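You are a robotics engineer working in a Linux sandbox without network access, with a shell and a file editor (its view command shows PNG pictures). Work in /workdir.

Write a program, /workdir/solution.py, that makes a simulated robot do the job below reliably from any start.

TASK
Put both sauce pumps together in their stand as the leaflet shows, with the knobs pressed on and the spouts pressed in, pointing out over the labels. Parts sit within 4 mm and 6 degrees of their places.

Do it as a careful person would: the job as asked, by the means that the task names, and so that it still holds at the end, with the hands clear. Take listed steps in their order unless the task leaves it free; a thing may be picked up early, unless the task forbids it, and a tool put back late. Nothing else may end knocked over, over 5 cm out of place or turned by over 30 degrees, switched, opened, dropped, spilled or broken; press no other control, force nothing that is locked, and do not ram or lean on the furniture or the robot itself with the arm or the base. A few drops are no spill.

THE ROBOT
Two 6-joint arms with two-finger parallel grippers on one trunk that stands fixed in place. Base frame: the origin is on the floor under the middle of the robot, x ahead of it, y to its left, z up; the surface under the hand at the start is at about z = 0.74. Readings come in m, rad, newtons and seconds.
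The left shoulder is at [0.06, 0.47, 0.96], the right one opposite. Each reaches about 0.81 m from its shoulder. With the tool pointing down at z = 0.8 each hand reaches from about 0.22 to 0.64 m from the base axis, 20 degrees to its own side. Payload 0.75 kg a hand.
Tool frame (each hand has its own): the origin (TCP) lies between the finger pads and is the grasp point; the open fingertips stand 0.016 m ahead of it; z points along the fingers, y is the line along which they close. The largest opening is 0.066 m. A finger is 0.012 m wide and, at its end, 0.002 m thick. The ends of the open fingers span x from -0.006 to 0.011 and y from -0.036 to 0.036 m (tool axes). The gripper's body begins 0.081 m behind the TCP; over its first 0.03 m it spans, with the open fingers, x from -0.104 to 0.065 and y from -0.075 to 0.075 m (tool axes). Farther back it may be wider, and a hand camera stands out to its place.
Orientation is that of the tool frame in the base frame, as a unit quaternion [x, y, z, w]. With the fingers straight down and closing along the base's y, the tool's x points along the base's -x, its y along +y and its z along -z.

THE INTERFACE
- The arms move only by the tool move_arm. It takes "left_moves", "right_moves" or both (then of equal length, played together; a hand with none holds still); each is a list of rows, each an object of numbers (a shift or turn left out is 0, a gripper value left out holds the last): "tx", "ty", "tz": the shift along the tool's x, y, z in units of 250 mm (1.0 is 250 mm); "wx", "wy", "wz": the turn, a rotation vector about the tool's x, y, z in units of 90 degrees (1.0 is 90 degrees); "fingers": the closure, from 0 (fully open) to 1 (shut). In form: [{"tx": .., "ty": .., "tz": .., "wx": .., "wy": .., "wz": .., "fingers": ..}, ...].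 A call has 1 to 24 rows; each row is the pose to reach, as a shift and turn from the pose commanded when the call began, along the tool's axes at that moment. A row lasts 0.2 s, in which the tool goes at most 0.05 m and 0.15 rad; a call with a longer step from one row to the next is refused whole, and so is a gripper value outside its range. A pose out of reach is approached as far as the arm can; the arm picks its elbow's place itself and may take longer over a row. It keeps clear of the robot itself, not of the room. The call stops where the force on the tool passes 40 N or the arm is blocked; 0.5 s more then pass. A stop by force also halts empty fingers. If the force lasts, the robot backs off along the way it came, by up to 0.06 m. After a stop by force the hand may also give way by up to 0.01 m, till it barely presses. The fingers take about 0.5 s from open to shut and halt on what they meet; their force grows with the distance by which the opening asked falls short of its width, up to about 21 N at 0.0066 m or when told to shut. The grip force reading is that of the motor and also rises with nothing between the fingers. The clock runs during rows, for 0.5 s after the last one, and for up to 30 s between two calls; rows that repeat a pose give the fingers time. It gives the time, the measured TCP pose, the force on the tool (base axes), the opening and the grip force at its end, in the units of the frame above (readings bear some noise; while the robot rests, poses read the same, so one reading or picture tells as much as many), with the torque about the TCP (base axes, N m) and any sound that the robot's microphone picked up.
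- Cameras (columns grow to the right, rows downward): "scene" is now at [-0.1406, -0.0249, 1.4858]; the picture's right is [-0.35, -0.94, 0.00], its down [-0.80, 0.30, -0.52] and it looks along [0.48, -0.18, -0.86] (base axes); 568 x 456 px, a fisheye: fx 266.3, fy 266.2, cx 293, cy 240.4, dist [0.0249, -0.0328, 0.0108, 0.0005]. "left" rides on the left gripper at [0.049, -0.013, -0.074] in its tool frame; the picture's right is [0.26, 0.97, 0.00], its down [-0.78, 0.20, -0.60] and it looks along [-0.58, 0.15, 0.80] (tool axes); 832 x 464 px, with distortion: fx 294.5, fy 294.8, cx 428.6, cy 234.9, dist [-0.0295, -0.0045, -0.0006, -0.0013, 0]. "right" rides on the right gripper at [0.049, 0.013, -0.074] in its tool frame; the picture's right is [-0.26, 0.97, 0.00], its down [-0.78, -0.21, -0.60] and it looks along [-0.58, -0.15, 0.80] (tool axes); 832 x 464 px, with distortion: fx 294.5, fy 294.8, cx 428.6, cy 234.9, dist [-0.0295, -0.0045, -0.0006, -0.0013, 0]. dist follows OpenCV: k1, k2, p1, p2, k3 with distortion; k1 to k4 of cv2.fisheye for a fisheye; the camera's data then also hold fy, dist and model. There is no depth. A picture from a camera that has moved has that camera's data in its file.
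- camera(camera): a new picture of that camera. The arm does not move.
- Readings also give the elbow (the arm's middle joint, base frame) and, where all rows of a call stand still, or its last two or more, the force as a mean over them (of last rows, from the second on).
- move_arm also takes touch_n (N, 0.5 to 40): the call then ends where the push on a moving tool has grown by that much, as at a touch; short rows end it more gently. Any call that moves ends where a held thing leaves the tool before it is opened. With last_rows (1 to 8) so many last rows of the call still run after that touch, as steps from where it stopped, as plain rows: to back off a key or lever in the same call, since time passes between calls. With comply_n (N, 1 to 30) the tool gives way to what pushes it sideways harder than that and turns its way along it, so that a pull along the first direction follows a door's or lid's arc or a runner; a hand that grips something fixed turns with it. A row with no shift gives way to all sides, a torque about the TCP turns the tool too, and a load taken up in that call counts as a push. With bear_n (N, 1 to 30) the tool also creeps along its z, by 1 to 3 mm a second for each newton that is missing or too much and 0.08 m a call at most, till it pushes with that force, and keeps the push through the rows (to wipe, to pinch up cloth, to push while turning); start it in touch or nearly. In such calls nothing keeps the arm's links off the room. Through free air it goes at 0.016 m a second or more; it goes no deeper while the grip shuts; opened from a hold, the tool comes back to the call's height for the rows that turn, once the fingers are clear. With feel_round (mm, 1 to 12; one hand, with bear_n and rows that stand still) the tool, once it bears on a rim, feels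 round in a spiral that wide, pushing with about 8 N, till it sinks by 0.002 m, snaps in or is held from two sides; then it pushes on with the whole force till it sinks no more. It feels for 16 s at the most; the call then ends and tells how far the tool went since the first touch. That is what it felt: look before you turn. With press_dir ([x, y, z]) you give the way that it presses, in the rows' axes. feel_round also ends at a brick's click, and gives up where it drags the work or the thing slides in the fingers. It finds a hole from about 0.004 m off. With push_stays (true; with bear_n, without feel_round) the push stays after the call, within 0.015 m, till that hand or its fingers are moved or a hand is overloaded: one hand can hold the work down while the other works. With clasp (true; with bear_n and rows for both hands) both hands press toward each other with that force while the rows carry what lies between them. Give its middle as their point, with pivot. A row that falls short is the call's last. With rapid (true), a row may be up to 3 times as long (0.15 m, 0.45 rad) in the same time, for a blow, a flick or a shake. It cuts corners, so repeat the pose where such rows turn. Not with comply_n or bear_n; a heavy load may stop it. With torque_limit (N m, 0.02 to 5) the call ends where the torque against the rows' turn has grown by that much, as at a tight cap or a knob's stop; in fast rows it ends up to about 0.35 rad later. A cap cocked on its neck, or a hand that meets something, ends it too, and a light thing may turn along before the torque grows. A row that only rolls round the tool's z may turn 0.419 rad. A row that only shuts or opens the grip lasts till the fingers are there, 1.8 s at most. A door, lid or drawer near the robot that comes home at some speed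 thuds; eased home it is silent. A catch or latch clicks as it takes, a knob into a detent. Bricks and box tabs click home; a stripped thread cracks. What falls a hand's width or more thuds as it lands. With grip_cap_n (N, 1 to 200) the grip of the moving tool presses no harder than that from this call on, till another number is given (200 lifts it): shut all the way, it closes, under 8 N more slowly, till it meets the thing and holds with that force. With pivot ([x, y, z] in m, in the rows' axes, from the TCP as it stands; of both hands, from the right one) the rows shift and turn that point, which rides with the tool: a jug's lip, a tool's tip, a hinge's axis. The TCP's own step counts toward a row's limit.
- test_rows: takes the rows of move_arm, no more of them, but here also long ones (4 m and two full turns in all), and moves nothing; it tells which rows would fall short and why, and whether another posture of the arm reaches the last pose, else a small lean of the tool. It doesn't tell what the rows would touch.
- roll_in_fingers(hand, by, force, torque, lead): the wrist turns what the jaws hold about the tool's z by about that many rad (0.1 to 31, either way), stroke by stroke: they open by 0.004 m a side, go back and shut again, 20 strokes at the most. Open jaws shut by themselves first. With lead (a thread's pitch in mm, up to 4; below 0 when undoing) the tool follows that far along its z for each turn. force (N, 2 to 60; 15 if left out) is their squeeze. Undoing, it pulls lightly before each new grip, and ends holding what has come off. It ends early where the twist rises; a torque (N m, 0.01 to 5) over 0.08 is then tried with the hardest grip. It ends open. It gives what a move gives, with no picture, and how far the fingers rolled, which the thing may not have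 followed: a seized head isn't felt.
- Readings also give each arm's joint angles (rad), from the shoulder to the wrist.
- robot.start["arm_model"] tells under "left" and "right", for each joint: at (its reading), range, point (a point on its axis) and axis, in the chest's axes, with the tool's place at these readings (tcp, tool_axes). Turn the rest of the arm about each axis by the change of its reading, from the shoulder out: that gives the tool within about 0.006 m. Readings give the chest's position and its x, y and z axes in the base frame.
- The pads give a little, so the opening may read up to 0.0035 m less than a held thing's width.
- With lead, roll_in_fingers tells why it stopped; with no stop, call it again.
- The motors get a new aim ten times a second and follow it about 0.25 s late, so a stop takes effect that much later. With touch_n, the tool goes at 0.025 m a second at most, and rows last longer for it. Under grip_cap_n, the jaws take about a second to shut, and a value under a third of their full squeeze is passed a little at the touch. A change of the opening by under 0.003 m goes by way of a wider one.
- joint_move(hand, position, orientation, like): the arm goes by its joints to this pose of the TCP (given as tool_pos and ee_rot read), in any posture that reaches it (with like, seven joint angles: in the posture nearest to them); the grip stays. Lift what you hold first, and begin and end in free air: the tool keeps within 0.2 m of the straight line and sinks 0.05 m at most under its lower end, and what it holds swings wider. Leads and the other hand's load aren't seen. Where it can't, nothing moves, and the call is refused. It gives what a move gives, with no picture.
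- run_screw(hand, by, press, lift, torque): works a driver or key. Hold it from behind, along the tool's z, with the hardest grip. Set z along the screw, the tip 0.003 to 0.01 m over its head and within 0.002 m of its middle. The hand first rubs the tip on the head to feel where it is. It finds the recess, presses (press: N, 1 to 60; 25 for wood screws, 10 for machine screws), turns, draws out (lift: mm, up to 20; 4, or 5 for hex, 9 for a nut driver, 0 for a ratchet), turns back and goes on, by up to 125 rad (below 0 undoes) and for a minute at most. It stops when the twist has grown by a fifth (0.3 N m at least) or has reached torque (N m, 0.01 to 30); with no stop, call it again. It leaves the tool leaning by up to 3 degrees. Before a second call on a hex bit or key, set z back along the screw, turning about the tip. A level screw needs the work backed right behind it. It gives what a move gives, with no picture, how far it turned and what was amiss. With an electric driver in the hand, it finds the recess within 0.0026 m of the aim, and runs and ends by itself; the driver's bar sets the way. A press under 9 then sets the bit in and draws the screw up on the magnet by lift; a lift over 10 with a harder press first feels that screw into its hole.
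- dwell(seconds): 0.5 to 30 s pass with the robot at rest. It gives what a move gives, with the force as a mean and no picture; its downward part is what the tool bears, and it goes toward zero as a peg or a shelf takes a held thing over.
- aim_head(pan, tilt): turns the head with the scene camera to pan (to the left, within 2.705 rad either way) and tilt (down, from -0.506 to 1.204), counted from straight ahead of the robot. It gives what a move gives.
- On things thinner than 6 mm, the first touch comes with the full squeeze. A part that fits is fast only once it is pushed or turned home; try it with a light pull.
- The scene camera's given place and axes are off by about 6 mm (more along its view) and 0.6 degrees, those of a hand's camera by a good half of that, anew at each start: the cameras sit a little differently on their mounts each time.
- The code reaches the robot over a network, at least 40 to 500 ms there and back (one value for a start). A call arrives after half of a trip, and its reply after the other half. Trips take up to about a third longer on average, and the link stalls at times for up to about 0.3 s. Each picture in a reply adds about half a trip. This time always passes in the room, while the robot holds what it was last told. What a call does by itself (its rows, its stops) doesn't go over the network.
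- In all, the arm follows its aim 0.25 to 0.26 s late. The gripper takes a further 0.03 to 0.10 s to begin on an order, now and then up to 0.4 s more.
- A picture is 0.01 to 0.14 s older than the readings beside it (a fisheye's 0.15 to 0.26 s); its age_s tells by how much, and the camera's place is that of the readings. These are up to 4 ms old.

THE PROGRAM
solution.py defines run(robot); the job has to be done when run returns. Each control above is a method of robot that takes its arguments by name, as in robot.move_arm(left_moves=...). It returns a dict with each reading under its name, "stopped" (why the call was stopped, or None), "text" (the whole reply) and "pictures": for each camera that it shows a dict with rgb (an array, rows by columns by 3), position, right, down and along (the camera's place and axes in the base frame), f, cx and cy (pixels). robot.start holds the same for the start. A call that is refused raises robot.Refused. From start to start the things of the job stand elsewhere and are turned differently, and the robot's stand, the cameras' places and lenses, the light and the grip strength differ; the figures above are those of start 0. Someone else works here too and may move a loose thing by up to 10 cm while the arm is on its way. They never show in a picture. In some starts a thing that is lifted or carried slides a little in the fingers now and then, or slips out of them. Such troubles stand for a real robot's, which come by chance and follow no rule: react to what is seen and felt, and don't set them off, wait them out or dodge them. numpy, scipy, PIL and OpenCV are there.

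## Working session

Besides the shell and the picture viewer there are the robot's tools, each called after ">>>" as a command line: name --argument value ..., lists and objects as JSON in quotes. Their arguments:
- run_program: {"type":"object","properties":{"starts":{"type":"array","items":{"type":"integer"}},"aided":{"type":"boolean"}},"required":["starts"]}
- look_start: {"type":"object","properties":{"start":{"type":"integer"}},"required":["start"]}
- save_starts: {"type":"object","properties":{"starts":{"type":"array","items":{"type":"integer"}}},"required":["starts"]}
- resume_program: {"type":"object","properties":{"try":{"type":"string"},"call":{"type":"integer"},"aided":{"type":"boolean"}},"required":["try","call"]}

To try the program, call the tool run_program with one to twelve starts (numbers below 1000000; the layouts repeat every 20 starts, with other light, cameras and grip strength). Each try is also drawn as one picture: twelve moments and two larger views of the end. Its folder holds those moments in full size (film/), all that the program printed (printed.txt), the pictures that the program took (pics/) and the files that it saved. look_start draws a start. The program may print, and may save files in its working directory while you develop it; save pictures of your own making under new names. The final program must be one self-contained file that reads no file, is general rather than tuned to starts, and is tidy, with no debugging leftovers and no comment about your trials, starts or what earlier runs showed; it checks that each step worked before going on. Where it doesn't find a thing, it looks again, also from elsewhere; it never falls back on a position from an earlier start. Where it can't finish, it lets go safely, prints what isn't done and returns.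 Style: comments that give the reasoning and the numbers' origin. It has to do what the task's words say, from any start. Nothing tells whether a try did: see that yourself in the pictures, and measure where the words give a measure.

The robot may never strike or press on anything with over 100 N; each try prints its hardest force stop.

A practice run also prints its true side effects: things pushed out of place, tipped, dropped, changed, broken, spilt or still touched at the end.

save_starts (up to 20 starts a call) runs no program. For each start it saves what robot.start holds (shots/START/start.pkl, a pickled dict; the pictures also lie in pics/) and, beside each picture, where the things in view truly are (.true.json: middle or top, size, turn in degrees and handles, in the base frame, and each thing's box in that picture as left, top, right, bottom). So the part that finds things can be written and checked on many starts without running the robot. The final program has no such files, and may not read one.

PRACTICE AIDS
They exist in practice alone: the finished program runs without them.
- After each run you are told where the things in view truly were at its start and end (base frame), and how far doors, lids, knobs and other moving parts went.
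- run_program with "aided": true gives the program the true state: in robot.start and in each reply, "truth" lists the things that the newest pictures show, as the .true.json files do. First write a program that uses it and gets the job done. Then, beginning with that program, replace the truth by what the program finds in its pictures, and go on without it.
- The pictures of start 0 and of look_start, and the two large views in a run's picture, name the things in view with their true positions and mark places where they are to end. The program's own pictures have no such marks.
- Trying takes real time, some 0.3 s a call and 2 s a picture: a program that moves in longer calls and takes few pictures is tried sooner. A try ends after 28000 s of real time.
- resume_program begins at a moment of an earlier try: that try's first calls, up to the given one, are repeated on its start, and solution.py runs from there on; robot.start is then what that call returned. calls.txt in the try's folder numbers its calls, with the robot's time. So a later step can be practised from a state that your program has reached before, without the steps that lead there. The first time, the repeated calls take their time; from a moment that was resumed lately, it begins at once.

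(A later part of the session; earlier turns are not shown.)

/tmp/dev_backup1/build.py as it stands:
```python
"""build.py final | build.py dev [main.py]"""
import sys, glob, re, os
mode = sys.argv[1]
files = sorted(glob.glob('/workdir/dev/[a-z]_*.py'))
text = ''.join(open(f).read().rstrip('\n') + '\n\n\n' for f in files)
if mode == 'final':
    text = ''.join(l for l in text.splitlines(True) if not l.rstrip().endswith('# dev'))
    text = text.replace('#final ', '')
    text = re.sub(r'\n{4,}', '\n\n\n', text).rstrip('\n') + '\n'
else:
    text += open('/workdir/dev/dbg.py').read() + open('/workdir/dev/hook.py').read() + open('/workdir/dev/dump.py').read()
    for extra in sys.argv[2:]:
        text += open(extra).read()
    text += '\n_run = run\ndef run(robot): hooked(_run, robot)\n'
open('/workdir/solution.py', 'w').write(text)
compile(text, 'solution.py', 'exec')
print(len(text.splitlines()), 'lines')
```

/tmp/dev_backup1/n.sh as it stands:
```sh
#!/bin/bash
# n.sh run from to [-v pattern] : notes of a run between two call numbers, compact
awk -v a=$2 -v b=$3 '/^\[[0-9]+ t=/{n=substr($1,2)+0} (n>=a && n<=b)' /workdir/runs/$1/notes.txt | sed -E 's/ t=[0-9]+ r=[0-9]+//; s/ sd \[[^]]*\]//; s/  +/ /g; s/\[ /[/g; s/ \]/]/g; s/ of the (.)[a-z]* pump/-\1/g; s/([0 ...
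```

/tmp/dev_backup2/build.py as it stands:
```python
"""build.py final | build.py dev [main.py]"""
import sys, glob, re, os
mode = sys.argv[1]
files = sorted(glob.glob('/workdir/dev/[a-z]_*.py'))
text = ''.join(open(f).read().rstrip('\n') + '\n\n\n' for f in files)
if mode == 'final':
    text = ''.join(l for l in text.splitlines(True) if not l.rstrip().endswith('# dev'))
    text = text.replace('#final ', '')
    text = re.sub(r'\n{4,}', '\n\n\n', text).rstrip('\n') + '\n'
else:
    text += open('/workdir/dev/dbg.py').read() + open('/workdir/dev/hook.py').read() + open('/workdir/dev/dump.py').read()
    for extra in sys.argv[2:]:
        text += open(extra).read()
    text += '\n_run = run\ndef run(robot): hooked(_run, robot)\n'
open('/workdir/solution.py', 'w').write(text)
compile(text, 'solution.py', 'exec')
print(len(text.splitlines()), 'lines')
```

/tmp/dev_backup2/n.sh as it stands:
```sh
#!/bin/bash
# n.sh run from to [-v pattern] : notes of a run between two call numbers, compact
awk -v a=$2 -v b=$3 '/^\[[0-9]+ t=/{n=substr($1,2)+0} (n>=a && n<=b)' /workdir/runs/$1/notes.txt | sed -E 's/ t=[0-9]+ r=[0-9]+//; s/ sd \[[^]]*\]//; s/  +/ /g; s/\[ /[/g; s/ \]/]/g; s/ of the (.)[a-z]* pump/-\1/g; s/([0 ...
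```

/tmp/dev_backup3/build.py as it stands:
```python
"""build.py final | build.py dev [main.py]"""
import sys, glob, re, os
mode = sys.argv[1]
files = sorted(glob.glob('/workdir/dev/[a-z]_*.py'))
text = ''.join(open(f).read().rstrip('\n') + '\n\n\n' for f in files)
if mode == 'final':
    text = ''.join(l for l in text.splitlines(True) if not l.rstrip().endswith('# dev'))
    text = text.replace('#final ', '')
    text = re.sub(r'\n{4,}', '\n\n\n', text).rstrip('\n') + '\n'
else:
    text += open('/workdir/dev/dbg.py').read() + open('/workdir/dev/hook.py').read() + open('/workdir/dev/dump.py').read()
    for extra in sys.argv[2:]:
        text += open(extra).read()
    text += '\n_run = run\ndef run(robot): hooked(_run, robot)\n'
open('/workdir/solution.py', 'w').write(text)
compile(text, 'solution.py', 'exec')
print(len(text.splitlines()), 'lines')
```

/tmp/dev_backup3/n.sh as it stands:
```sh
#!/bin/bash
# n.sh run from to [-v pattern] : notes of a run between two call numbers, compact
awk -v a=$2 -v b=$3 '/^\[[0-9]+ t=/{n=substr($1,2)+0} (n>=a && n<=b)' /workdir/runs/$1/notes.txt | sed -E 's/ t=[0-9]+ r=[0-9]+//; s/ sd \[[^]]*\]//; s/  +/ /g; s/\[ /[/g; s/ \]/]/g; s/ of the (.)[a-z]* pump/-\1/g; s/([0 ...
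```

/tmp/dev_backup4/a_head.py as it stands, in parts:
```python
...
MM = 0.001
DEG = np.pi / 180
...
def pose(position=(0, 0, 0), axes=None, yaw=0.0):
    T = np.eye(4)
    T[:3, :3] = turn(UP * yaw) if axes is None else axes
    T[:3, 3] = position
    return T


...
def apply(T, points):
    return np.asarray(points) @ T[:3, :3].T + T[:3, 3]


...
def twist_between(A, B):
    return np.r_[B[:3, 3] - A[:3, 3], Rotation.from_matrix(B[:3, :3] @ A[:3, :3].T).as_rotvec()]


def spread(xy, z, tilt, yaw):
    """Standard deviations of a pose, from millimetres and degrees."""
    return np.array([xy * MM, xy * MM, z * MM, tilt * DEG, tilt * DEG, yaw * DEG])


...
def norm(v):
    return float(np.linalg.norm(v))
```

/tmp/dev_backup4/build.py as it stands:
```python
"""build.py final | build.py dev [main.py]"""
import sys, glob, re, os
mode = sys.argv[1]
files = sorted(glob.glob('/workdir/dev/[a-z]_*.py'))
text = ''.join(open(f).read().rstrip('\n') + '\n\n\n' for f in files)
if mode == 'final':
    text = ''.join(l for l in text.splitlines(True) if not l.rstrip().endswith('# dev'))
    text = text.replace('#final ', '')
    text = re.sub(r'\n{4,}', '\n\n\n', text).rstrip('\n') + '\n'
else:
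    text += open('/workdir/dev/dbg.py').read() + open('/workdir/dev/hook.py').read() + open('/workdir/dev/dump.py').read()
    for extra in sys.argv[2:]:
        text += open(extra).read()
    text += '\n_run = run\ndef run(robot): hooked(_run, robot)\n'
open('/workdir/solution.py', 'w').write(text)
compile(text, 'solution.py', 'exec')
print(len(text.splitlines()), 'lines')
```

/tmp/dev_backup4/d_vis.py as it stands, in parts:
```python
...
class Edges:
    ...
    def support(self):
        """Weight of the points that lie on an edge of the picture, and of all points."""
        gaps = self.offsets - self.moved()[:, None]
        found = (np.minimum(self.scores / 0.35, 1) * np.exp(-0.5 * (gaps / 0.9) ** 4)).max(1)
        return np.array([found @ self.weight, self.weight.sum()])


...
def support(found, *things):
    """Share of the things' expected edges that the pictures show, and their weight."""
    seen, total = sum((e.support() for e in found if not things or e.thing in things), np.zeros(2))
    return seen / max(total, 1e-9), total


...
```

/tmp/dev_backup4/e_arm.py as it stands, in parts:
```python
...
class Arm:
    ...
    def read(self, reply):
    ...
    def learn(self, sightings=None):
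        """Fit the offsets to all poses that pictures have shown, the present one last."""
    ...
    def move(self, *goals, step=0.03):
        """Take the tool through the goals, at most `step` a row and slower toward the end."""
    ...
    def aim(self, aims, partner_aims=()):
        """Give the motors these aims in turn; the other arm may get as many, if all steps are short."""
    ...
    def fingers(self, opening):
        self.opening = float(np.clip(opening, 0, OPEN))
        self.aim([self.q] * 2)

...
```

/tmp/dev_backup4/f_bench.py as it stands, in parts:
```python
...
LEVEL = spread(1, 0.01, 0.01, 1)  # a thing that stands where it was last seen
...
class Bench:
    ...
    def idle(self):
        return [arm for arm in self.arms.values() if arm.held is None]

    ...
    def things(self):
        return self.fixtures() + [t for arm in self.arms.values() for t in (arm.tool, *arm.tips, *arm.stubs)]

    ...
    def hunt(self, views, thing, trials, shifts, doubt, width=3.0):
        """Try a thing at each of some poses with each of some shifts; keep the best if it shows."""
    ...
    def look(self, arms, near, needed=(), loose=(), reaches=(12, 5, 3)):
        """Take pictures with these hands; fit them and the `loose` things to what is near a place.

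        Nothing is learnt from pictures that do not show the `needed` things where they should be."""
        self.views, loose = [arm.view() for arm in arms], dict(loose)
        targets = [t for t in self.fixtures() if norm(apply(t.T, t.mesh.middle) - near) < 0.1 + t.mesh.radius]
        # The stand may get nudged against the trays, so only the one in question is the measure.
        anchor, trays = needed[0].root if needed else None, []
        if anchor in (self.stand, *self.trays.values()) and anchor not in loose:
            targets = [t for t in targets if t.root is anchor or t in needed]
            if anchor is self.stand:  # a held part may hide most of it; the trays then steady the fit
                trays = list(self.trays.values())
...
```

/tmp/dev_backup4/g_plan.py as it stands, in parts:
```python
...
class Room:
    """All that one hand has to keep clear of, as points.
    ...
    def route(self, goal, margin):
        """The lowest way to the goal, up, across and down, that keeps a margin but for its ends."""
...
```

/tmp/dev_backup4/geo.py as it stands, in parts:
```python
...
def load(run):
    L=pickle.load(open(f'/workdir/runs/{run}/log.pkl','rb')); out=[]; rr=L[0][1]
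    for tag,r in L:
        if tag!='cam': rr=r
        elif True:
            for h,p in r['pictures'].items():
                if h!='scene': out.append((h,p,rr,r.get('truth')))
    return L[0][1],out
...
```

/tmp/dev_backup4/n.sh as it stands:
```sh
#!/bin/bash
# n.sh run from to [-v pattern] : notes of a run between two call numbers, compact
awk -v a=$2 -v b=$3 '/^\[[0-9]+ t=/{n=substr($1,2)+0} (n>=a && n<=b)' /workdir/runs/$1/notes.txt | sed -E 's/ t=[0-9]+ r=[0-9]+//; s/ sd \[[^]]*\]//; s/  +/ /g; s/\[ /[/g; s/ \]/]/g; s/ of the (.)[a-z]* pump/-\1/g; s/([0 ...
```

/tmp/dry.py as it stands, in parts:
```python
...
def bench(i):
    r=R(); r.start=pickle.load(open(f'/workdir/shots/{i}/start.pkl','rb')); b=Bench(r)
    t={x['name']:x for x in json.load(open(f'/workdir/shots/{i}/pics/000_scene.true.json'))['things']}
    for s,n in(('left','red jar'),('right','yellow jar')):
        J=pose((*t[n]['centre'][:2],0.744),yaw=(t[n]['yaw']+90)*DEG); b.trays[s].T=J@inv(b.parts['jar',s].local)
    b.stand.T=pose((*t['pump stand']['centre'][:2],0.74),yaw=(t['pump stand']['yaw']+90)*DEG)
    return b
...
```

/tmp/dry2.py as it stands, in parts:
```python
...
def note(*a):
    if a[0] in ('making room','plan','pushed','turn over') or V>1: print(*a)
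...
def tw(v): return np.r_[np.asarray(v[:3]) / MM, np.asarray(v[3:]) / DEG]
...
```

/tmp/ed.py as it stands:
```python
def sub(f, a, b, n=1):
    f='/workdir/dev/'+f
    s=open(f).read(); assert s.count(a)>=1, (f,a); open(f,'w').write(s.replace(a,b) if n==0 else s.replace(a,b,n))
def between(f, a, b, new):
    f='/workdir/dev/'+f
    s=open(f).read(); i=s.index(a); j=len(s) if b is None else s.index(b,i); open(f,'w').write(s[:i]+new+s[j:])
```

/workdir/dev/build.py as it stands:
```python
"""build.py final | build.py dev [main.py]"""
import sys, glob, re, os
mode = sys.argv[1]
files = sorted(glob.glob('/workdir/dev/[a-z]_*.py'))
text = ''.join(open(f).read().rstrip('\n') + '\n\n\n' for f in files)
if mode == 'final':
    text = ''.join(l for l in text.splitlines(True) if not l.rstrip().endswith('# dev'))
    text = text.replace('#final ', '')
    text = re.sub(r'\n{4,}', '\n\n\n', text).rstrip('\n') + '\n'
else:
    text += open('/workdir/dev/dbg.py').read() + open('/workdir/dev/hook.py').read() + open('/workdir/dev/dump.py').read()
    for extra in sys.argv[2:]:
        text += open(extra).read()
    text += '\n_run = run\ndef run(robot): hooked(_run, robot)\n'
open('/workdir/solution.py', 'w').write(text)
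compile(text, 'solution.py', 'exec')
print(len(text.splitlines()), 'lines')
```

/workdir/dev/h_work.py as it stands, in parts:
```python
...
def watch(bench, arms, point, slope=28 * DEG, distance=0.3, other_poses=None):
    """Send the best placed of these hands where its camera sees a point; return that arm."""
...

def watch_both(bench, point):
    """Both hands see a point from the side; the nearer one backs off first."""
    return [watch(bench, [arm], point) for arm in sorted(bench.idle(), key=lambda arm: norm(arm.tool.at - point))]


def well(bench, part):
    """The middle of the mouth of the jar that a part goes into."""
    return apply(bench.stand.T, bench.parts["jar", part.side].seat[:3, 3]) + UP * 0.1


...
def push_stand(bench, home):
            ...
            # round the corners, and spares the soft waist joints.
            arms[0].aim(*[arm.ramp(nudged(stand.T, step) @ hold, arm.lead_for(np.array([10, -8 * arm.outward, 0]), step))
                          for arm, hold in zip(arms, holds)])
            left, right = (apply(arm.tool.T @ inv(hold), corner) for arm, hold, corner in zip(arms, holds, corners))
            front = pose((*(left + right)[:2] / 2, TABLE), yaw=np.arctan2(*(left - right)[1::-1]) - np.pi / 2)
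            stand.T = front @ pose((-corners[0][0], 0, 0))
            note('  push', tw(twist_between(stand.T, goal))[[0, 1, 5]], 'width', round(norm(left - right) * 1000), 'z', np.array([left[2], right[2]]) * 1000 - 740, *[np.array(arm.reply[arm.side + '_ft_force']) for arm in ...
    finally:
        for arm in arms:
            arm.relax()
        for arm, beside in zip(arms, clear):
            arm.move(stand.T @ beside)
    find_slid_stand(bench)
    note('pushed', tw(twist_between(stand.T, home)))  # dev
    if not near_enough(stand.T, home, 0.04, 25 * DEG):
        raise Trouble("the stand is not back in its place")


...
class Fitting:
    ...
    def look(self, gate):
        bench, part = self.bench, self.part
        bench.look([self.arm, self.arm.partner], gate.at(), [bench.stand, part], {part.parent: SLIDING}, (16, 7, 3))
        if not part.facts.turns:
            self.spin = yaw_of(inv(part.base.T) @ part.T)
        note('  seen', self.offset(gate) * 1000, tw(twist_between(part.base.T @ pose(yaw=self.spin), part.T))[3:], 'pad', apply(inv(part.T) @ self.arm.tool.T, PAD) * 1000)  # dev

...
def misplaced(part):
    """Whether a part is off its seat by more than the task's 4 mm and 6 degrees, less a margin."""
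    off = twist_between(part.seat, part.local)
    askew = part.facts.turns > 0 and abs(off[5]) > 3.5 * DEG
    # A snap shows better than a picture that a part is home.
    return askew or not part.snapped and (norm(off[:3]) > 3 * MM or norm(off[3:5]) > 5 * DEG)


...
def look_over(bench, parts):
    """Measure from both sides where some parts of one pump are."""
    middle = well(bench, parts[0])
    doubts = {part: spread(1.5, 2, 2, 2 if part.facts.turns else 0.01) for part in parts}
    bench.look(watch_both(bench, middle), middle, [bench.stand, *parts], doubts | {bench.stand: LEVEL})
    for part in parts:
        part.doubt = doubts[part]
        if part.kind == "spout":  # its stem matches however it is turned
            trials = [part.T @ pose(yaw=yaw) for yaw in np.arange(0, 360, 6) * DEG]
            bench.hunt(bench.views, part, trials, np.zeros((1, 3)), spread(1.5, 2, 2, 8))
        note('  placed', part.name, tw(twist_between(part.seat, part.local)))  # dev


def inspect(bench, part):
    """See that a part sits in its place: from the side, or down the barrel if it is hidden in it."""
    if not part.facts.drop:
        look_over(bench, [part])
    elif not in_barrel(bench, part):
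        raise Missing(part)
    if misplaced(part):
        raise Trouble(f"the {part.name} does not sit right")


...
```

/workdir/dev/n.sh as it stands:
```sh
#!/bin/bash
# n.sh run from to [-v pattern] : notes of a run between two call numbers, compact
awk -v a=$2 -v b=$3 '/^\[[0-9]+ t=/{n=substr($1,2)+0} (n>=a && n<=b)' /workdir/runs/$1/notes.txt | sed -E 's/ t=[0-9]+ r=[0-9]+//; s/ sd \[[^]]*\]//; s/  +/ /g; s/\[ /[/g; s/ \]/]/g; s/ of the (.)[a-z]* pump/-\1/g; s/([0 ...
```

View /workdir/m1.png

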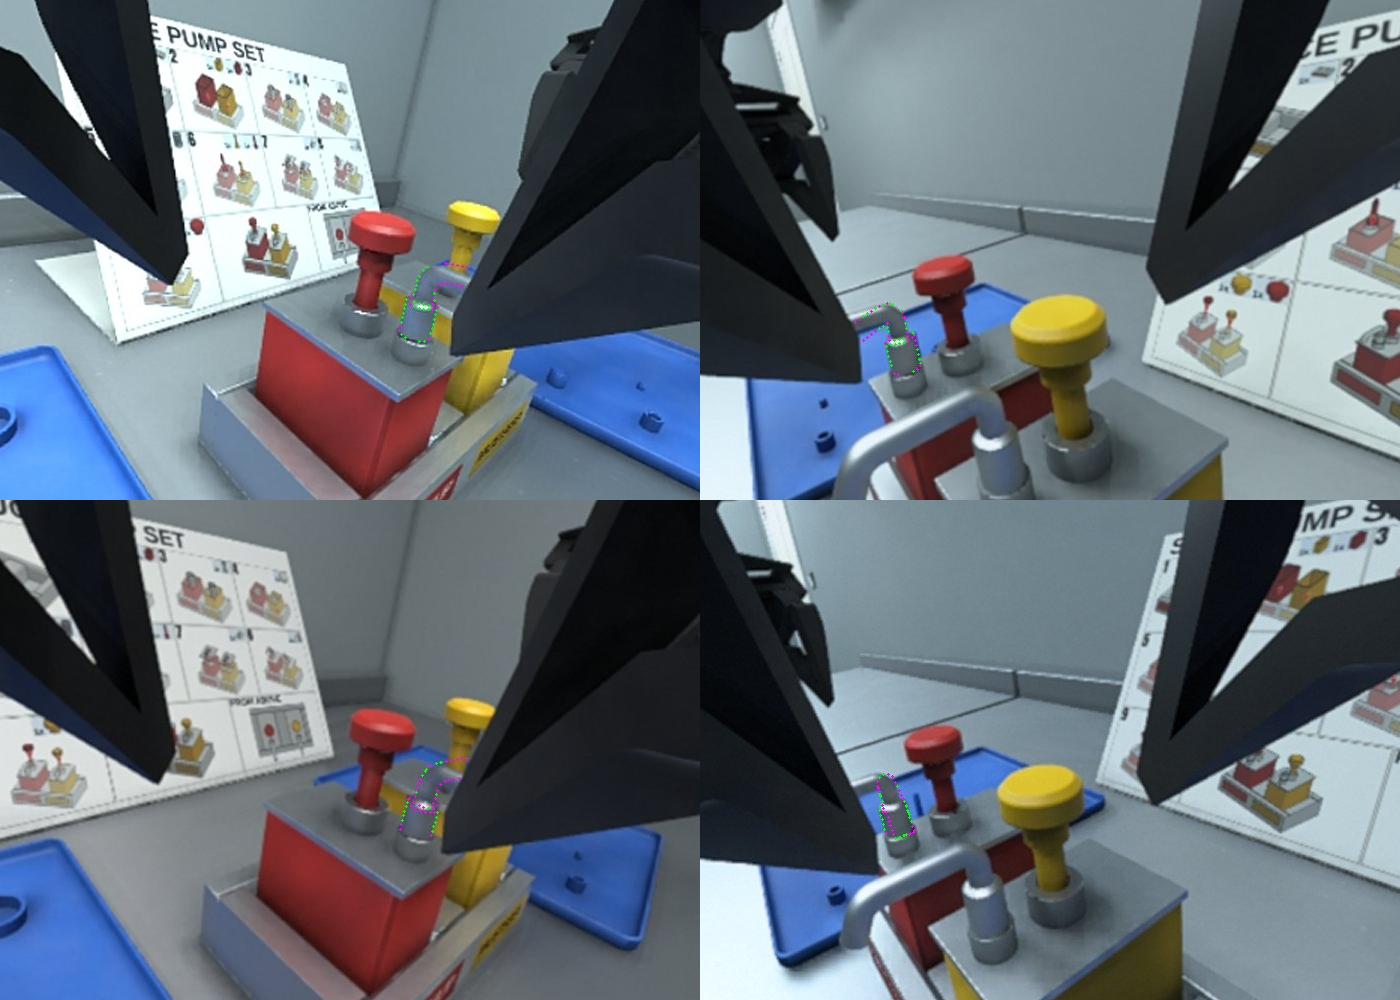

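```bash
cd /workdir; dev/n.sh 021_start24 12 52 "truth|all |hand \[|needed|File|~~|\^\^|raise|return" | cut -c1-150 | head -40;  dev/n.sh 021_start33 12 52 "truth|all |hand \[|needed|File|~~|\^\^|raise|return" | cut -c1-110 | head -40
```

```text
[13] survey right [0.7 930.3] [0.6 272.2]
[14] stand off [-173.2 1.1 0. -0. 0. 29.7]
[16] stand [0.4 0.5 -0.0 -0. 0. -0.2] [0.6 159.4]
[19] reach [0.8 -0.4 -0.3]
[20] gap 0.0
[21] pull [-152.1 -1.7 -1.7 -1.1 -0.1 26.5] [12.7, 4.2, -6.0] [71.8 -24.8 2.9 6.4 -3.1 -30.6]
[22] pull [-130.2 -2.4 -2.0 -1.0 -0.2 20.9] [11.5, 4.6, -6.9] [67.4 -23.9 2.2 5.5 -0.6 -23.7]
[23] pull [-109.3 -1.5 -2.5 -0.5 0.1 15.1] [13.0, 5.5, -8.0] [62.4 -24.3 2.3 15.6 -1.9 -19.8]
[24] pull [-89.8 0.1 -3.2 0.2 0.2 9.7] [13.0, 4.4, -8.0] [60.9 -26.5 10.8 7.1 -12.2 3.0]
[25] pull [-71.7 1.2 -3.6 0.1 0.1 4.5] [13.0, 3.7, -8.5] [67.4 -25.1 10.8 -0.2 -6.2 16.1]
[26] pull [-53.4 3.1 -4.4 0.3 0.3 0.3] [12.4, 2.3, -6.4] [70.8 -21.3 5.8 8.6 -10.7 7.7]
[27] pull [-38.7 2.8 -5. 0.7 0.9 -0.3] [14.2, 2.4, -7.9] [80.0 -22.9 8.1 22.5 -9.9 13.2]
[28] pull [-19.6 1.8 -5.5 0.8 0.5 -0.0] [13.7, 0.8, -7.5] [85.7 -19.3 6.8 6.6 -6.3 33.2]
[29] pull [-0.7 0.7 -5.9 0.7 0.5 0.2] [13.3, -0.1, -7.1] [87.7 -17.4 4.7 9.3 -5.9 26.6]
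[36] stand [8.7 3.6 -0. -0. 0. 17.3] [0.7 602.2]
[36] TROUBLE 0 the stand is not at the work place
<run_path>.Trouble: the stand is not at the work place

[38] stand off [-9.4 -2.8 0. 0. -0. -17.0]
[40] stand [0.3 0.1 -0. -0. -0. 0.2] [0.7 221.3]
[43] reach [-0.2 -0.4 -0.5]
[44] gap 0.0416
[45] pull [0.7 1.5 -0.8 0.2 -0.2 -13.3] [14.3, 6.0, -8.0] [52.9 -21.0 9.7 13.1 8.8 23.6]
[46] pull [7.4 1.1 -1.2 0.8 -0.7 -9.7] [3.7, -4.2, -10.1] [43.8 -11.4 -7.1 11.7 3.8 39.9]
[47] pull [15.5 -5.7 -2.0 0.8 -1.5 -4.3] [-4.3, -11.6, -11.9] [18.7 -0.2 -25.9 1.8 0.6 12.0]
[48] pull [13.7 -10.5 -2.4 0.6 -2.0 -2.9] [-7.3, -7.4, -7.0] [-9.6 -0.4 -24.2 -7.8 -2.8 38.6]
[49] pull [11.3 -11.8 -2.9 0.4 -2.0 -1.5] [-10.3, -6.8, -7.6] [-35.9 1.5 -26.4 -9.7 -0.8 40.1]
[50] pull [6.0 -11.5 -3.2 -0.0 -2.3 0.3] [-8.6, -1.5, -9.2] [-48.8 -3.6 -15.2 -20.6 -4.5 24.8]
[51] pull [5.7 -11.5 -3.1 -0.0 -2.2 0.3] [-6.0, 6.0, 0.7] [-67.1 -12.5 1.9 -18.4 -12.5 -0.7]
[52] pull [5.7 -11.6 -3.0 -0.4 -2.2 0.1] [-3.7, 11.8, -2.9] [-83.2 -18.5 13.9 -21.9 -14.2 -17.9]
[13] survey right [0.6 972.1] [0.4 335.2]
[14] stand off [-224.6 0.9 0. 0. 0. 3.5]
[16] stand [0.3 0.7 0. -0. -0. 0.2] [0.6 161.4]
[19] reach [0.5 0.8 0.3]
[20] gap 0.045
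[21] pull [-206.8 1.1 -0.2 -0.4 -0.2 0.8] [14.5, 3.4, -5.9] [75.8 -31.9 15.5 -9.9 -9.7 4.2]
[22] pull [-186.9 0.1 -0.9 -0.4 -0.0 0.1] [13.9, 3.3, -1.9] [74.4 -30.3 13.2 -0.2 -11.5 -5.8]
[23] pull [-167.5 0.0 -1.5 0.2 0.3 -0.6] [13.3, 2.3, -2.5] [73.1 -30.3 12.9 11.6 -12.6 -1.3]
[24] pull [-148.6 0.5 -2.0 0.4 0.3 -0.8] [14.5, 1.3, -3.3] [78.1 -27.4 9.9 9.2 -0.8 17.8]
[25] pull [-128.8 0.6 -2.2 0.4 0.0 -0.] [15.6, 2.7, -8.2] [80.5 -25.9 10.1 -0.9 0.8 28.6]
[26] pull [-108.6 0.3 -2.4 0.4 0.3 -0.0] [14.0, 2.2, -8.0] [79.3 -23.9 3.6 16.4 1.1 10.8]
[27] pull [-89.8 0.4 -2.7 0.4 0.5 0.1] [13.9, 2.4, -9.4] [80.5 -24.7 5.1 19.8 -0.9 8.2]
[28] pull [-70.1 -0.1 -2.9 0.2 0.6 0.1] [13.1, 1.4, -8.3] [80.1 -24.5 4.3 25.5 -2.0 -1.4]
[29] pull [-48.6 -0.4 -3.4 0.2 0.4 0.0] [12.8, 1.3, -8.1] [77.9 -22.2 4.9 13.1 -3.6 7.9]
[30] pull [-28.1 -0.4 -3.9 0.1 0.6 -0.] [12.9, 1.7, -8.3] [75.8 -20.7 1.8 20.7 -4.5 -2.1]
[31] pull [-8.6 -0.4 -4.2 0.1 0.7 0.0] [12.5, 1.2, -7.9] [75.2 -22.1 5.2 19.9 -7.5 -0.0]
[32] pull [2.6 -1.0 -4.5 0.1 0.4 -0.3] [13.3, 3.0, -7.9] [72.3 -17.7 1.7 13.9 -1.6 6.6]
[39] stand [9.3 -0.1 -0. -0. -0. 9.2] [0.7 587.6]
[39] TROUBLE 0 the stand is not at the work place
<run_path>.Trouble: the stand is not at the work place

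[41] stand off [-6.7 -0.9 0. 0. 0. -9.6]
[43] stand [0.1 -0.0 -0. -0. -0. 0.2] [0.7 198.4]
[46] reach [0.3 -0.5 -0.2]
[47] gap 0.042
[48] pull [2.2 0.8 -0.4 0.3 0.1 -6.7] [12.3, 2.6, -5.4] [58.4 -19.0 3.3 25.5 12.8 27.1]
[49] pull [11.8 -1.0 -1.0 0.8 -0.8 -2.3] [4.8, -3.5, -3.9] [43.1 -11.0 -10.3 16.2 0.8 27.5]
[50] pull [16.5 -6.9 -1.6 0.8 -1.8 -0.3] [-5.5, -11.3, -8.2] [15.6 -2.8 -24.7 2.5 -3.2 11.8]
[51] pull [13.4 -9.9 -2.2 0.7 -1.9 -1.0] [-9.3, -9.0, -11.1] [-15.0 -0.3 -28.0 -1.1 -2.3 0.5]
[52] pull [8.2 -10.7 -2.3 0.2 -2.0 -1.0] [-9.6, -7.3, -11.8] [-34.6 -2.5 -23.5 -8.5 -0.1 1.9]
```

```bash
cd /workdir; dev/n.sh 021_start24 53 80 "truth|all |hand \[|needed|File|~~|\^\^|raise|return" | cut -c1-120 | sed '/=====/q';  dev/n.sh 021_start33 53 80 "truth|all |hand \[|needed|File|~~|\^\^|raise|return" | cut -c1-110 | sed '/=====/q'; for r in runs/02[01]_* runs/018_*; do b=$(basename $r); echo $b $(dev/n.sh $b 0 80 | sed '/=====/q' | awk '/stand off/{o=o " off" $4 "/" $NF} /gap/{o=o " g" $3} / pull /{n++} /\] stand \[/{s=$0} END{print o, n, s}' | cut -c1-110); done
```

```text
[53] pull [4.4 -10.2 -2.9 -0.9 -2.0 -0.4] [-3.1, 16.1, -3.8] [-95.9 -17.9 12.4 -24.8 -3.1 -22.3]
[54] pull [-0.4 -2.8 -3.0 -1.0 -2.0 -0.5] [-1.3, 16.9, -4.7] [-94.8 -19.6 16.6 -28.1 -4.7 -10.3]
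[60] stand [1.8 -1.2 -0. -0. 0. -0.8] [0.7 580.0]
[60] saved state
[60] ===== jar-r
[53] pull [8.2 -10.7 -2.3 0.2 -2.2 -1.0] [-6.0, 1.7, -6.0] [-54.9 -9.1 -10.6 -11.9 -9.1 0.7]
[54] pull [8.1 -10.7 -2.3 0.0 -2.2 -1.0] [-8.2, 4.7, -4.2] [-75.5 -11.3 -6.1 -14.9 -8.4 -0.6]
[55] pull [8.0 -10.7 -2.4 -0.1 -2.4 -1.0] [-9.0, 8.0, 1.1] [-95.1 -14.4 0.2 -19.5 -10.1 -0.4]
[56] pull [0.3 -6.2 -2.6 -0.9 -2.3 0.3] [-7.7, 11.9, 0.3] [-96.3 -12.6 -2.6 -28.3 2.5 -3.6]
[62] stand [4.6 -3.6 -0. 0. -0. -1.1] [0.8 461.3]
[62] saved state
[62] ===== jar-r
020_start10 off[-102.6/4.9] g0.0419 5 [32] stand [1.8 0.8 -0. 0. -0. 0.1] [0.7 583.1]
020_start15 off[-178.1/14.5] g0.0419 8 [35] stand [3.0 0.9 -0. 0. -0. 0.3] [0.7 580.2]
020_start17 off[-101.1/-21.3] g0.0419 5 [32] stand [2.0 2.0 -0. 0. -0. 0.2] [0.7 588.8]
020_start20 off[-108.1/16.7] g0.0418 5 [32] stand [3.3 -2.1 -0. 0. -0. 0.3] [0.7 635.4]
021_start22 off[-156.8/-11.1] g0.042 9 [36] stand [14.3 0.5 -0. -0. 0. 0.1] [0.7 607.4]
021_start23 off[-140.7/-14.5] g0.0421 8 [35] stand [6.1 -0.1 -0. -0. -0. -0.3] [0.7 594.4]
021_start24 off[-173.2/29.7] g0.0 off[-9.4/-17.0] g0.0416 19 [60] stand [1.8 -1.2 -0. -0. 0. -0.8] [0.7 580.0]
021_start25 off[-189.7/-12.3] g0.042 10 [37] stand [2.8 -0.8 -0. 0. 0. -0.3] [0.7 625.6]
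021_start26 off[-173.0/7.8] g0.0418 8 [35] stand [-0.3 -0.1 -0. 0. -0. 0.2] [0.7 550.9]
021_start27 off[-208.0/1.4] off[-148.4/0.2] g0.0417 off[0.1/-0.1] 9 [47] stand [2.5 -0.6 -0. 0. -0. -0.1] [0.7 599.4]
021_start28 off[-96.7/2.9] g0.0418 6 [33] stand [2.4 0.6 -0. -0. -0. -0.5] [0.7 671.2]
021_start29 off[-163.0/-13.0] g0.0417 9 [36] stand [2.6 1.7 -0. 0. 0. -0.2] [0.7 567.2]
021_start31 off[-112.6/-13.1] g0.0415 5 [32] stand [1.3 0.2 -0. 0. 0. -0.0] [0.7 588.0]
021_start32 off[-121.4/16.6] g0.042 6 [34] stand [5.5 -0.7 -0. 0. -0. 0.] [0.7 599.5]
021_start33 off[-224.6/3.5] g0.045 off[-6.7/-9.6] g0.042 21 [62] stand [4.6 -3.6 -0. 0. -0. -1.1] [0.8 461.3]
021_start34 off[-122.1/23.5] g0.0419 6 [34] stand [2.5 -0.0 -0. -0. -0. 0.2] [0.7 590.0]
018_start10 off[-103.1/4.9] g0.0417 6 [33] stand [2.2 1.0 -0. 0. -0. 0.3] [0.7 584.1]
018_start11 off[-110.1/-12.8] g0.0419 5 [32] stand [7.1 -0.3 -0. 0. 0. 0.1] [0.7 593.7]
018_start12 off[-107.0/17.4] g0.0419 5 [32] stand [2.5 0.4 -0. 0. -0. 0.3] [0.7 598.4]
018_start13 off[-213.9/3.1] g0.045 off[-7.5/-10.1] g0.0418 20 [61] stand [1.9 -0.2 -0. 0. -0. -0.1] [0.7 581.8]
018_start14 off[-133.5/24.1] g0.0418 7 [34] stand [-0.3 -0.5 -0. -0. -0. -0.5] [0.7 562.7]
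018_start15 off[-177.6/14.4] g0.042 8 [35] stand [3.7 0.4 -0. -0. -0. 0.5] [0.7 590.6]
018_start16 off[-155.1/-12.2] g0.0419 7 [34] stand [0.7 -0.9 -0. 0. -0. 0.5] [0.7 581.7]
018_start17 off[-101.2/-21.3] g0.0416 6 [33] stand [2.3 2.0 -0. 0. -0. 0.1] [0.7 638.8]
018_start18 off[-195.9/22.2] g0.0502 off[-13.2/-17.8] g0.042 20 [61] stand [1.9 -2.5 -0. 0. -0. -0.2] [0.7 573.0]
018_start19 off[-209.0/-16.1] g0.0421 11 [38] stand [3.1 0.0 -0. 0. -0. -0.2] [0.7 644.6]
018_start20 off[-108.4/16.6] g0.0419 5 [32] stand [3.0 -1.3 -0. 0. -0. 0.3] [0.7 621.3]
018_start21 off[-147.6/-4.9] g0.0416 8 [35] stand [3.1 0.5 -0. 0. -0. 0.1] [0.7 593.3]
```

```bash
cd /workdir; python - <<'EOF'
import sys; sys.path.insert(0,'/tmp')
from ed import *
f='h_work.py'
sub(f,'''def watch_both(bench, point):
    """Both hands see a point from the side; the nearer one backs off first."""
    return [watch(bench, [arm], point) for arm in sorted(bench.idle(), key=lambda arm: norm(arm.tool.at - point))]''',
'''def watch_both(bench, point, slope=28 * DEG):
    """Both hands see a point from the side; the nearer one backs off first."""
    arms = sorted(bench.idle(), key=lambda arm: norm(arm.tool.at - point))
    return [watch(bench, [arm], point, slope) for arm in arms]''')
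between(f,'    middle = well(bench, parts[0])','def inspect','''    middle, slope = well(bench, parts[0]), 28 * DEG
    spout = next((part for part in parts if part.kind == "spout"), None)
    if spout is not None:  # its turn shows best from higher up, with the nozzle between the fingers
        middle, slope = apply(spout.base.T @ spout.seat, spout.mesh.middle), 45 * DEG
    doubts = {part: spread(1.5, 2, 2, 2 if part.facts.turns else 0.01) for part in parts}
    found = bench.look(watch_both(bench, middle, slope), middle, [bench.stand, *parts], doubts | {bench.stand: LEVEL})
    # The stem matches however the spout is turned, and makes up to half of its edges.
    if spout is not None and support(found, spout)[0] < 0.55:
        trials = [spout.T @ pose(yaw=yaw) for yaw in np.arange(0, 360, 6) * DEG]
        bench.hunt(bench.views, spout, trials, np.zeros((1, 3)), spread(1.5, 2, 2, 8))
    for part in parts:
        part.doubt = doubts[part]
        note('  placed', part.name, tw(twist_between(part.seat, part.local)), np.array(support(found, part)))  # dev


''')
sub(f,'abs(off[5]) > 3.5 * DEG','abs(off[5]) > 4 * DEG')
sub('f_bench.py','''        for arm in arms:
            arm.learn()

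''','''        for arm in arms:
            arm.learn()
        return found

''')
sub('f_bench.py','''        Nothing is learnt from pictures that do not show the `needed` things where they should be."""''','''        Returns the matches. Nothing is learnt from pictures that do not show the `needed` things."""''')
EOF
python dev/build.py dev; ls runs/021_start22/state0* | tail -6;  ls runs/021_start23/state0* | tail -6; cat dev/dump.py | head -8; cat /tmp/dry2.py | head -60
```

```text
2063 lines
runs/021_start22/state0377.pkl
runs/021_start22/state0416.pkl
runs/021_start22/state0444.pkl
runs/021_start22/state0472.pkl
runs/021_start22/state0501.pkl
runs/021_start22/state0530.pkl
runs/021_start23/state0378.pkl
runs/021_start23/state0434.pkl
runs/021_start23/state0462.pkl
runs/021_start23/state0489.pkl
runs/021_start23/state0518.pkl
runs/021_start23/state0543.pkl

def dump_look(bench, views, path, before=None):
    things = bench.things() + [a.camera for a in bench.arms.values()]
    things += [t.parent for t in things if t.parent is not None and t.parent not in things]
    rec = [(t.name, None if t.parent is None else things.index(t.parent), t.local.copy(), (before or {}).get(t)) for t in things]
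    vs = [(things.index(v.camera), dict(rgb=v.rgb, f=v.focus[0], fy=v.focus[1], cx=v.centre[0], cy=v.centre[1], dist=v.dist, model='fisheye' if v.fisheye else 'radial')) for v in views if v.camera in things]
    pickle.dump((rec, vs), open(path, 'wb'))
exec(open('/tmp/dry.py').read().split("if __name__")[0]); exec(open('/workdir/dev/h_work.py').read())
import os; V=int(os.environ.get('V',0)); W=[0]
def note(*a):
    if a[0] in ('making room','plan','pushed','turn over') or V>1: print(*a)
def save(b): pass
def truth_now(b): pass
def tw(v): return np.r_[np.asarray(v[:3]) / MM, np.asarray(v[3:]) / DEG]
def setT(arm,T):
    Tm=arm.forward(arm.inverse(T))[0]
    r=arm.reply|{arm.side+'_tool_pos':Tm[:3,3],arm.side+'_ee_rot':Rotation.from_matrix(Tm[:3,:3]).as_quat(),arm.side+'_mean force':np.zeros(3)}
    for a in B.arms.values(): a.read(r)
def follow(self,path,free):
    setT(self,self.forward(path[-1])[0]); self.fingers(self.opening,True)
def fingers(self,o,keep=False):
    self.opening=o; g=o if o>0 else (self.gap if keep else W[0]); r=self.reply|{self.side+'_finger_gap':g}
    for a in B.arms.values(): a.read(r)
def strive(self,goal,lead):
    setT(self,goal); M.append((self.ease(goal),Room(B,self).clearance(shifted(goal,[-.01,0,0]),0)))
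M=[]
Arm.aim=lambda s,*a,**k:None; Arm.follow=follow; Arm.fingers=fingers; Bench.look=lambda *a:[]; Arm.ramp=strive
def press(self): self.arm.snapped=True
Fitting.press=press
oroute=Room.route
def route(self,goal,m):
    t0=time.time(); r=oroute(self,goal,m)
    if r is None: print('   NO ROUTE',self.arm.side,m); return
    if V: print('   route',self.arm.side,[p[:3,3].round(2).tolist() for p in [self.arm.tool.T]+r],'end clr %.0f'%(1000*self.clearance(goal,self.arm.gap,self.arm.held)),'ease %.2f'%self.arm.ease(goal),al(goal),'%.1fs'%(time.time()-t0))
    return r
Room.route=route
if __name__=='__main__':
  for i in map(int,sys.argv[2:]):
    B=b=bench(i); home=b.stand.T; b.stand.T=work_place(b); print(i,home[:2,3],round(yaw_of(home)/DEG),b.stand.at); t0=time.time()
    for a in b.arms.values(): setT(a,pose((0.36,0.25*a.outward-0.05,0.99),tool_axes(0,0)))
    for part in b.parts.values():
        if sys.argv[1]=='all': W[0]=part.facts.width; print(part.name,end=' '); assemble(b,part)
        else: part.parent=part.base; part.local=part.seat; part.done=True
    W[0]=0; M.clear(); watch_both(b,b.stand.at+UP*.1)
    try: push_stand(b,home)
    except Trouble as e: print(e)
    print(len(M),np.min(M,0)*[1,1000]); check_pumps(b); stand_down(b)
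    print('%.0fs'%(time.time()-t0))
```

```bash
cd /workdir; export OMP_NUM_THREADS=1; sed -i 's/def follow(self,path,free):/def follow(self,path):/; s/Bench.look=lambda \*a:\[\];/Bench.look=lambda *a:[]; Bench.hunt=lambda *a:True; Bench.views=[];/' /tmp/dry2.py; (timeout 560 python /tmp/dry2.py push 0 1 2 3 4 5 6 7 8 9 > /tmp/o1.txt 2>&1 &  timeout 560 python /tmp/dry2.py push 10 11 12 13 14 15 16 17 18 19 > /tmp/o2.txt 2>&1; wait); cat /tmp/o1.txt /tmp/o2.txt | tr '\n' ' ' | sed -E 's/([0-9]+s) /\1\n/g' | cut -c1-220
```

```text
0 [ 0.53 -0.06] -16 [ 0.4  -0.05  0.74] pushed [ 17.  -0.   0.   0.   0. -16.] 18 [0.05 0.25] 4s
1 [ 0.55 -0.05] 5 [ 0.4  -0.06  0.74] pushed [15. -0.  0.  0.  0.  5.] 22 [0.05 0.21] 5s
2 [ 0.56 -0.05] 11 [ 0.4  -0.06  0.74] pushed [15. -0.  0.  0.  0. 11.] 24 [0.05 0.09] 5s
3 [ 0.53 -0.06] 15 [ 0.4  -0.06  0.74] pushed [15.  0.  0.  0.  0. 15.] 20 [0.05 0.25] 5s
4 [ 0.57 -0.05] -29 [ 0.4  -0.05  0.74] pushed [ 15.   0.   0.   0.   0. -20.] 26 [-0.05  0.04] 4s
5 [ 0.59 -0.04] 12 [ 0.4  -0.04  0.74] pushed [15. -0.  0.  0.  0. 12.] 30 [0.05 0.25] 4s
6 [ 0.57 -0.06] -8 [ 0.4  -0.05  0.74] pushed [16.  0.  0.  0.  0. -8.] 26 [0.05 0.23] 4s
7 [ 0.6  -0.04] -1 [ 0.4  -0.04  0.74] pushed [15. -0.  0.  0.  0. -1.] 32 [0.05 0.18] 5s
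8 [ 0.51 -0.03] -3 [ 0.4  -0.04  0.74] pushed [15. -0.  0.  0.  0. -3.] 16 [0.05 0.11] 4s
9 [ 0.57 -0.04] 13 [ 0.4  -0.06  0.74] pushed [16. -0.  0.  0.  0. 13.] 26 [0.05 0.17] 4s
10 [ 0.5  -0.04] -5 [ 0.4  -0.03  0.74] pushed [15. -0.  0.  0.  0. -5.] 14 [0.05 0.09] 4s
11 [ 0.52 -0.07] 13 [ 0.4  -0.04  0.74] pushed [19. -0.  0.  0.  0. 13.] 16 [0.05 0.24] 4s
12 [ 0.51 -0.06] -17 [ 0.4  -0.06  0.74] pushed [ 18.  -0.   0.   0.   0. -17.] 16 [0.05 0.25] 5s
13 [ 0.61 -0.06] -3 [ 0.4  -0.06  0.74] pushed [15. -0.  0.  0.  0. -3.] 32 [0.05 0.18] 5s
14 [ 0.52 -0.05] -24 [ 0.4  -0.05  0.74] pushed [ 15.   0.   0.   0.   0. -20.] 18 [0.04 0.09] 4s
15 [ 0.58 -0.06] -14 [ 0.4  -0.05  0.74] pushed [ 15.  -0.   0.   0.   0. -14.] 28 [0.05 0.25] 5s
16 [ 0.54 -0.06] 13 [ 0.4  -0.05  0.74] pushed [18. -0.  0.  0.  0. 13.] 20 [0.05 0.25] 4s
17 [ 0.52 -0.05] 21 [ 0.4  -0.05  0.74] pushed [15.  0.  0.  0.  0. 20.] 18 [0.03 0.14] 5s
18 [ 0.6  -0.05] -22 [ 0.4  -0.05  0.74] pushed [ 17.   0.   0.   0.   0. -20.] 30 [0.07 0.21] 4s
19 [ 0.61 -0.04] 16 [ 0.4  -0.05  0.74] pushed [15.  0.  0.  0.  0. 16.] 32 [0.05 0.25] 5s
```

```bash
cd /workdir; python - <<'EOF'
import pickle,glob,re
for f in sorted(glob.glob('runs/0[12]*/log.pkl')):
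    try: L=pickle.load(open(f,'rb'))
    except Exception as e: continue
    notes=open(f.replace('log.pkl','notes.txt')).read()
    marks=[(int(m[1]),m[2]) for m in re.finditer(r'\[(\d+) t[^\]]*\] ===== (\w+)',notes)]
    out=[]
    prev=None
    for n,name,k,r in L:
        if r.get('stopped') and 'left the' in r['stopped']:
            side='left' if 'left hand' in r['stopped'] else 'right'
            kind=[b for a,b in marks if a<=n][-1:] 
            out.append(f"{kind}@{n} {r['stopped'][11:17]} z={r[side+'_tool_pos'][2]:.3f}")
    if out: print(f[5:-8],*out)
EOF
```

```text
010_start1 ['barrel']@134 row 8  z=1.028
011_start5 ['barrel']@108 row 1  z=0.865
018_start10 ['jar']@47 row 6  z=0.871
018_start15 ['barrel']@140 row 1  z=0.869 ['knob']@678 row 6  z=0.812 ['knob']@679 row 1  z=0.812
021_start23 ['lid']@388 row 1  z=0.812
```

```bash
cd /workdir; cat > /tmp/drop.py <<'EOF'

_travel = travel
RNG = [None]; DROPPED = set(); PROB = 0.2; PICK = None
def travel(bench, arm, goal):
    part = arm.held
    if RNG[0] is None: RNG[0] = np.random.default_rng(int(bench.robot.start['pictures']['scene']['rgb'].sum()) + 1)
    if part is not None and part.name not in DROPPED:
        DROPPED.add(part.name)
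        r, share = RNG[0].random(2)
        if r < PROB and (PICK is None or part.kind in PICK):
            way = Room(bench, arm).route(goal, 15 * MM) or Room(bench, arm).route(goal, 8 * MM)
            if way:
                pts = [arm.tool.T] + way
                lens = np.array([norm((B - A)[:3, 3]) for A, B in zip(pts, pts[1:])]); d = share * lens.sum()
                k = min(int(np.searchsorted(np.cumsum(lens), d)), len(lens) - 1)
                arm.move(*way[:k], arm.between(pts[k], pts[k + 1], (d - lens[:k].sum()) / max(lens[k], 1e-6)))
                note('DROP', part.name, round(share, 2), part.at * 1000)
                arm.held = None; arm.fingers(arm.gap + 0.008); arm.aim([arm.q] * 3)
                arm.held = part; arm.fingers(0)
    _travel(bench, arm, goal)
EOF
python dev/build.py dev /tmp/drop.py
```

```text
2083 lines
```

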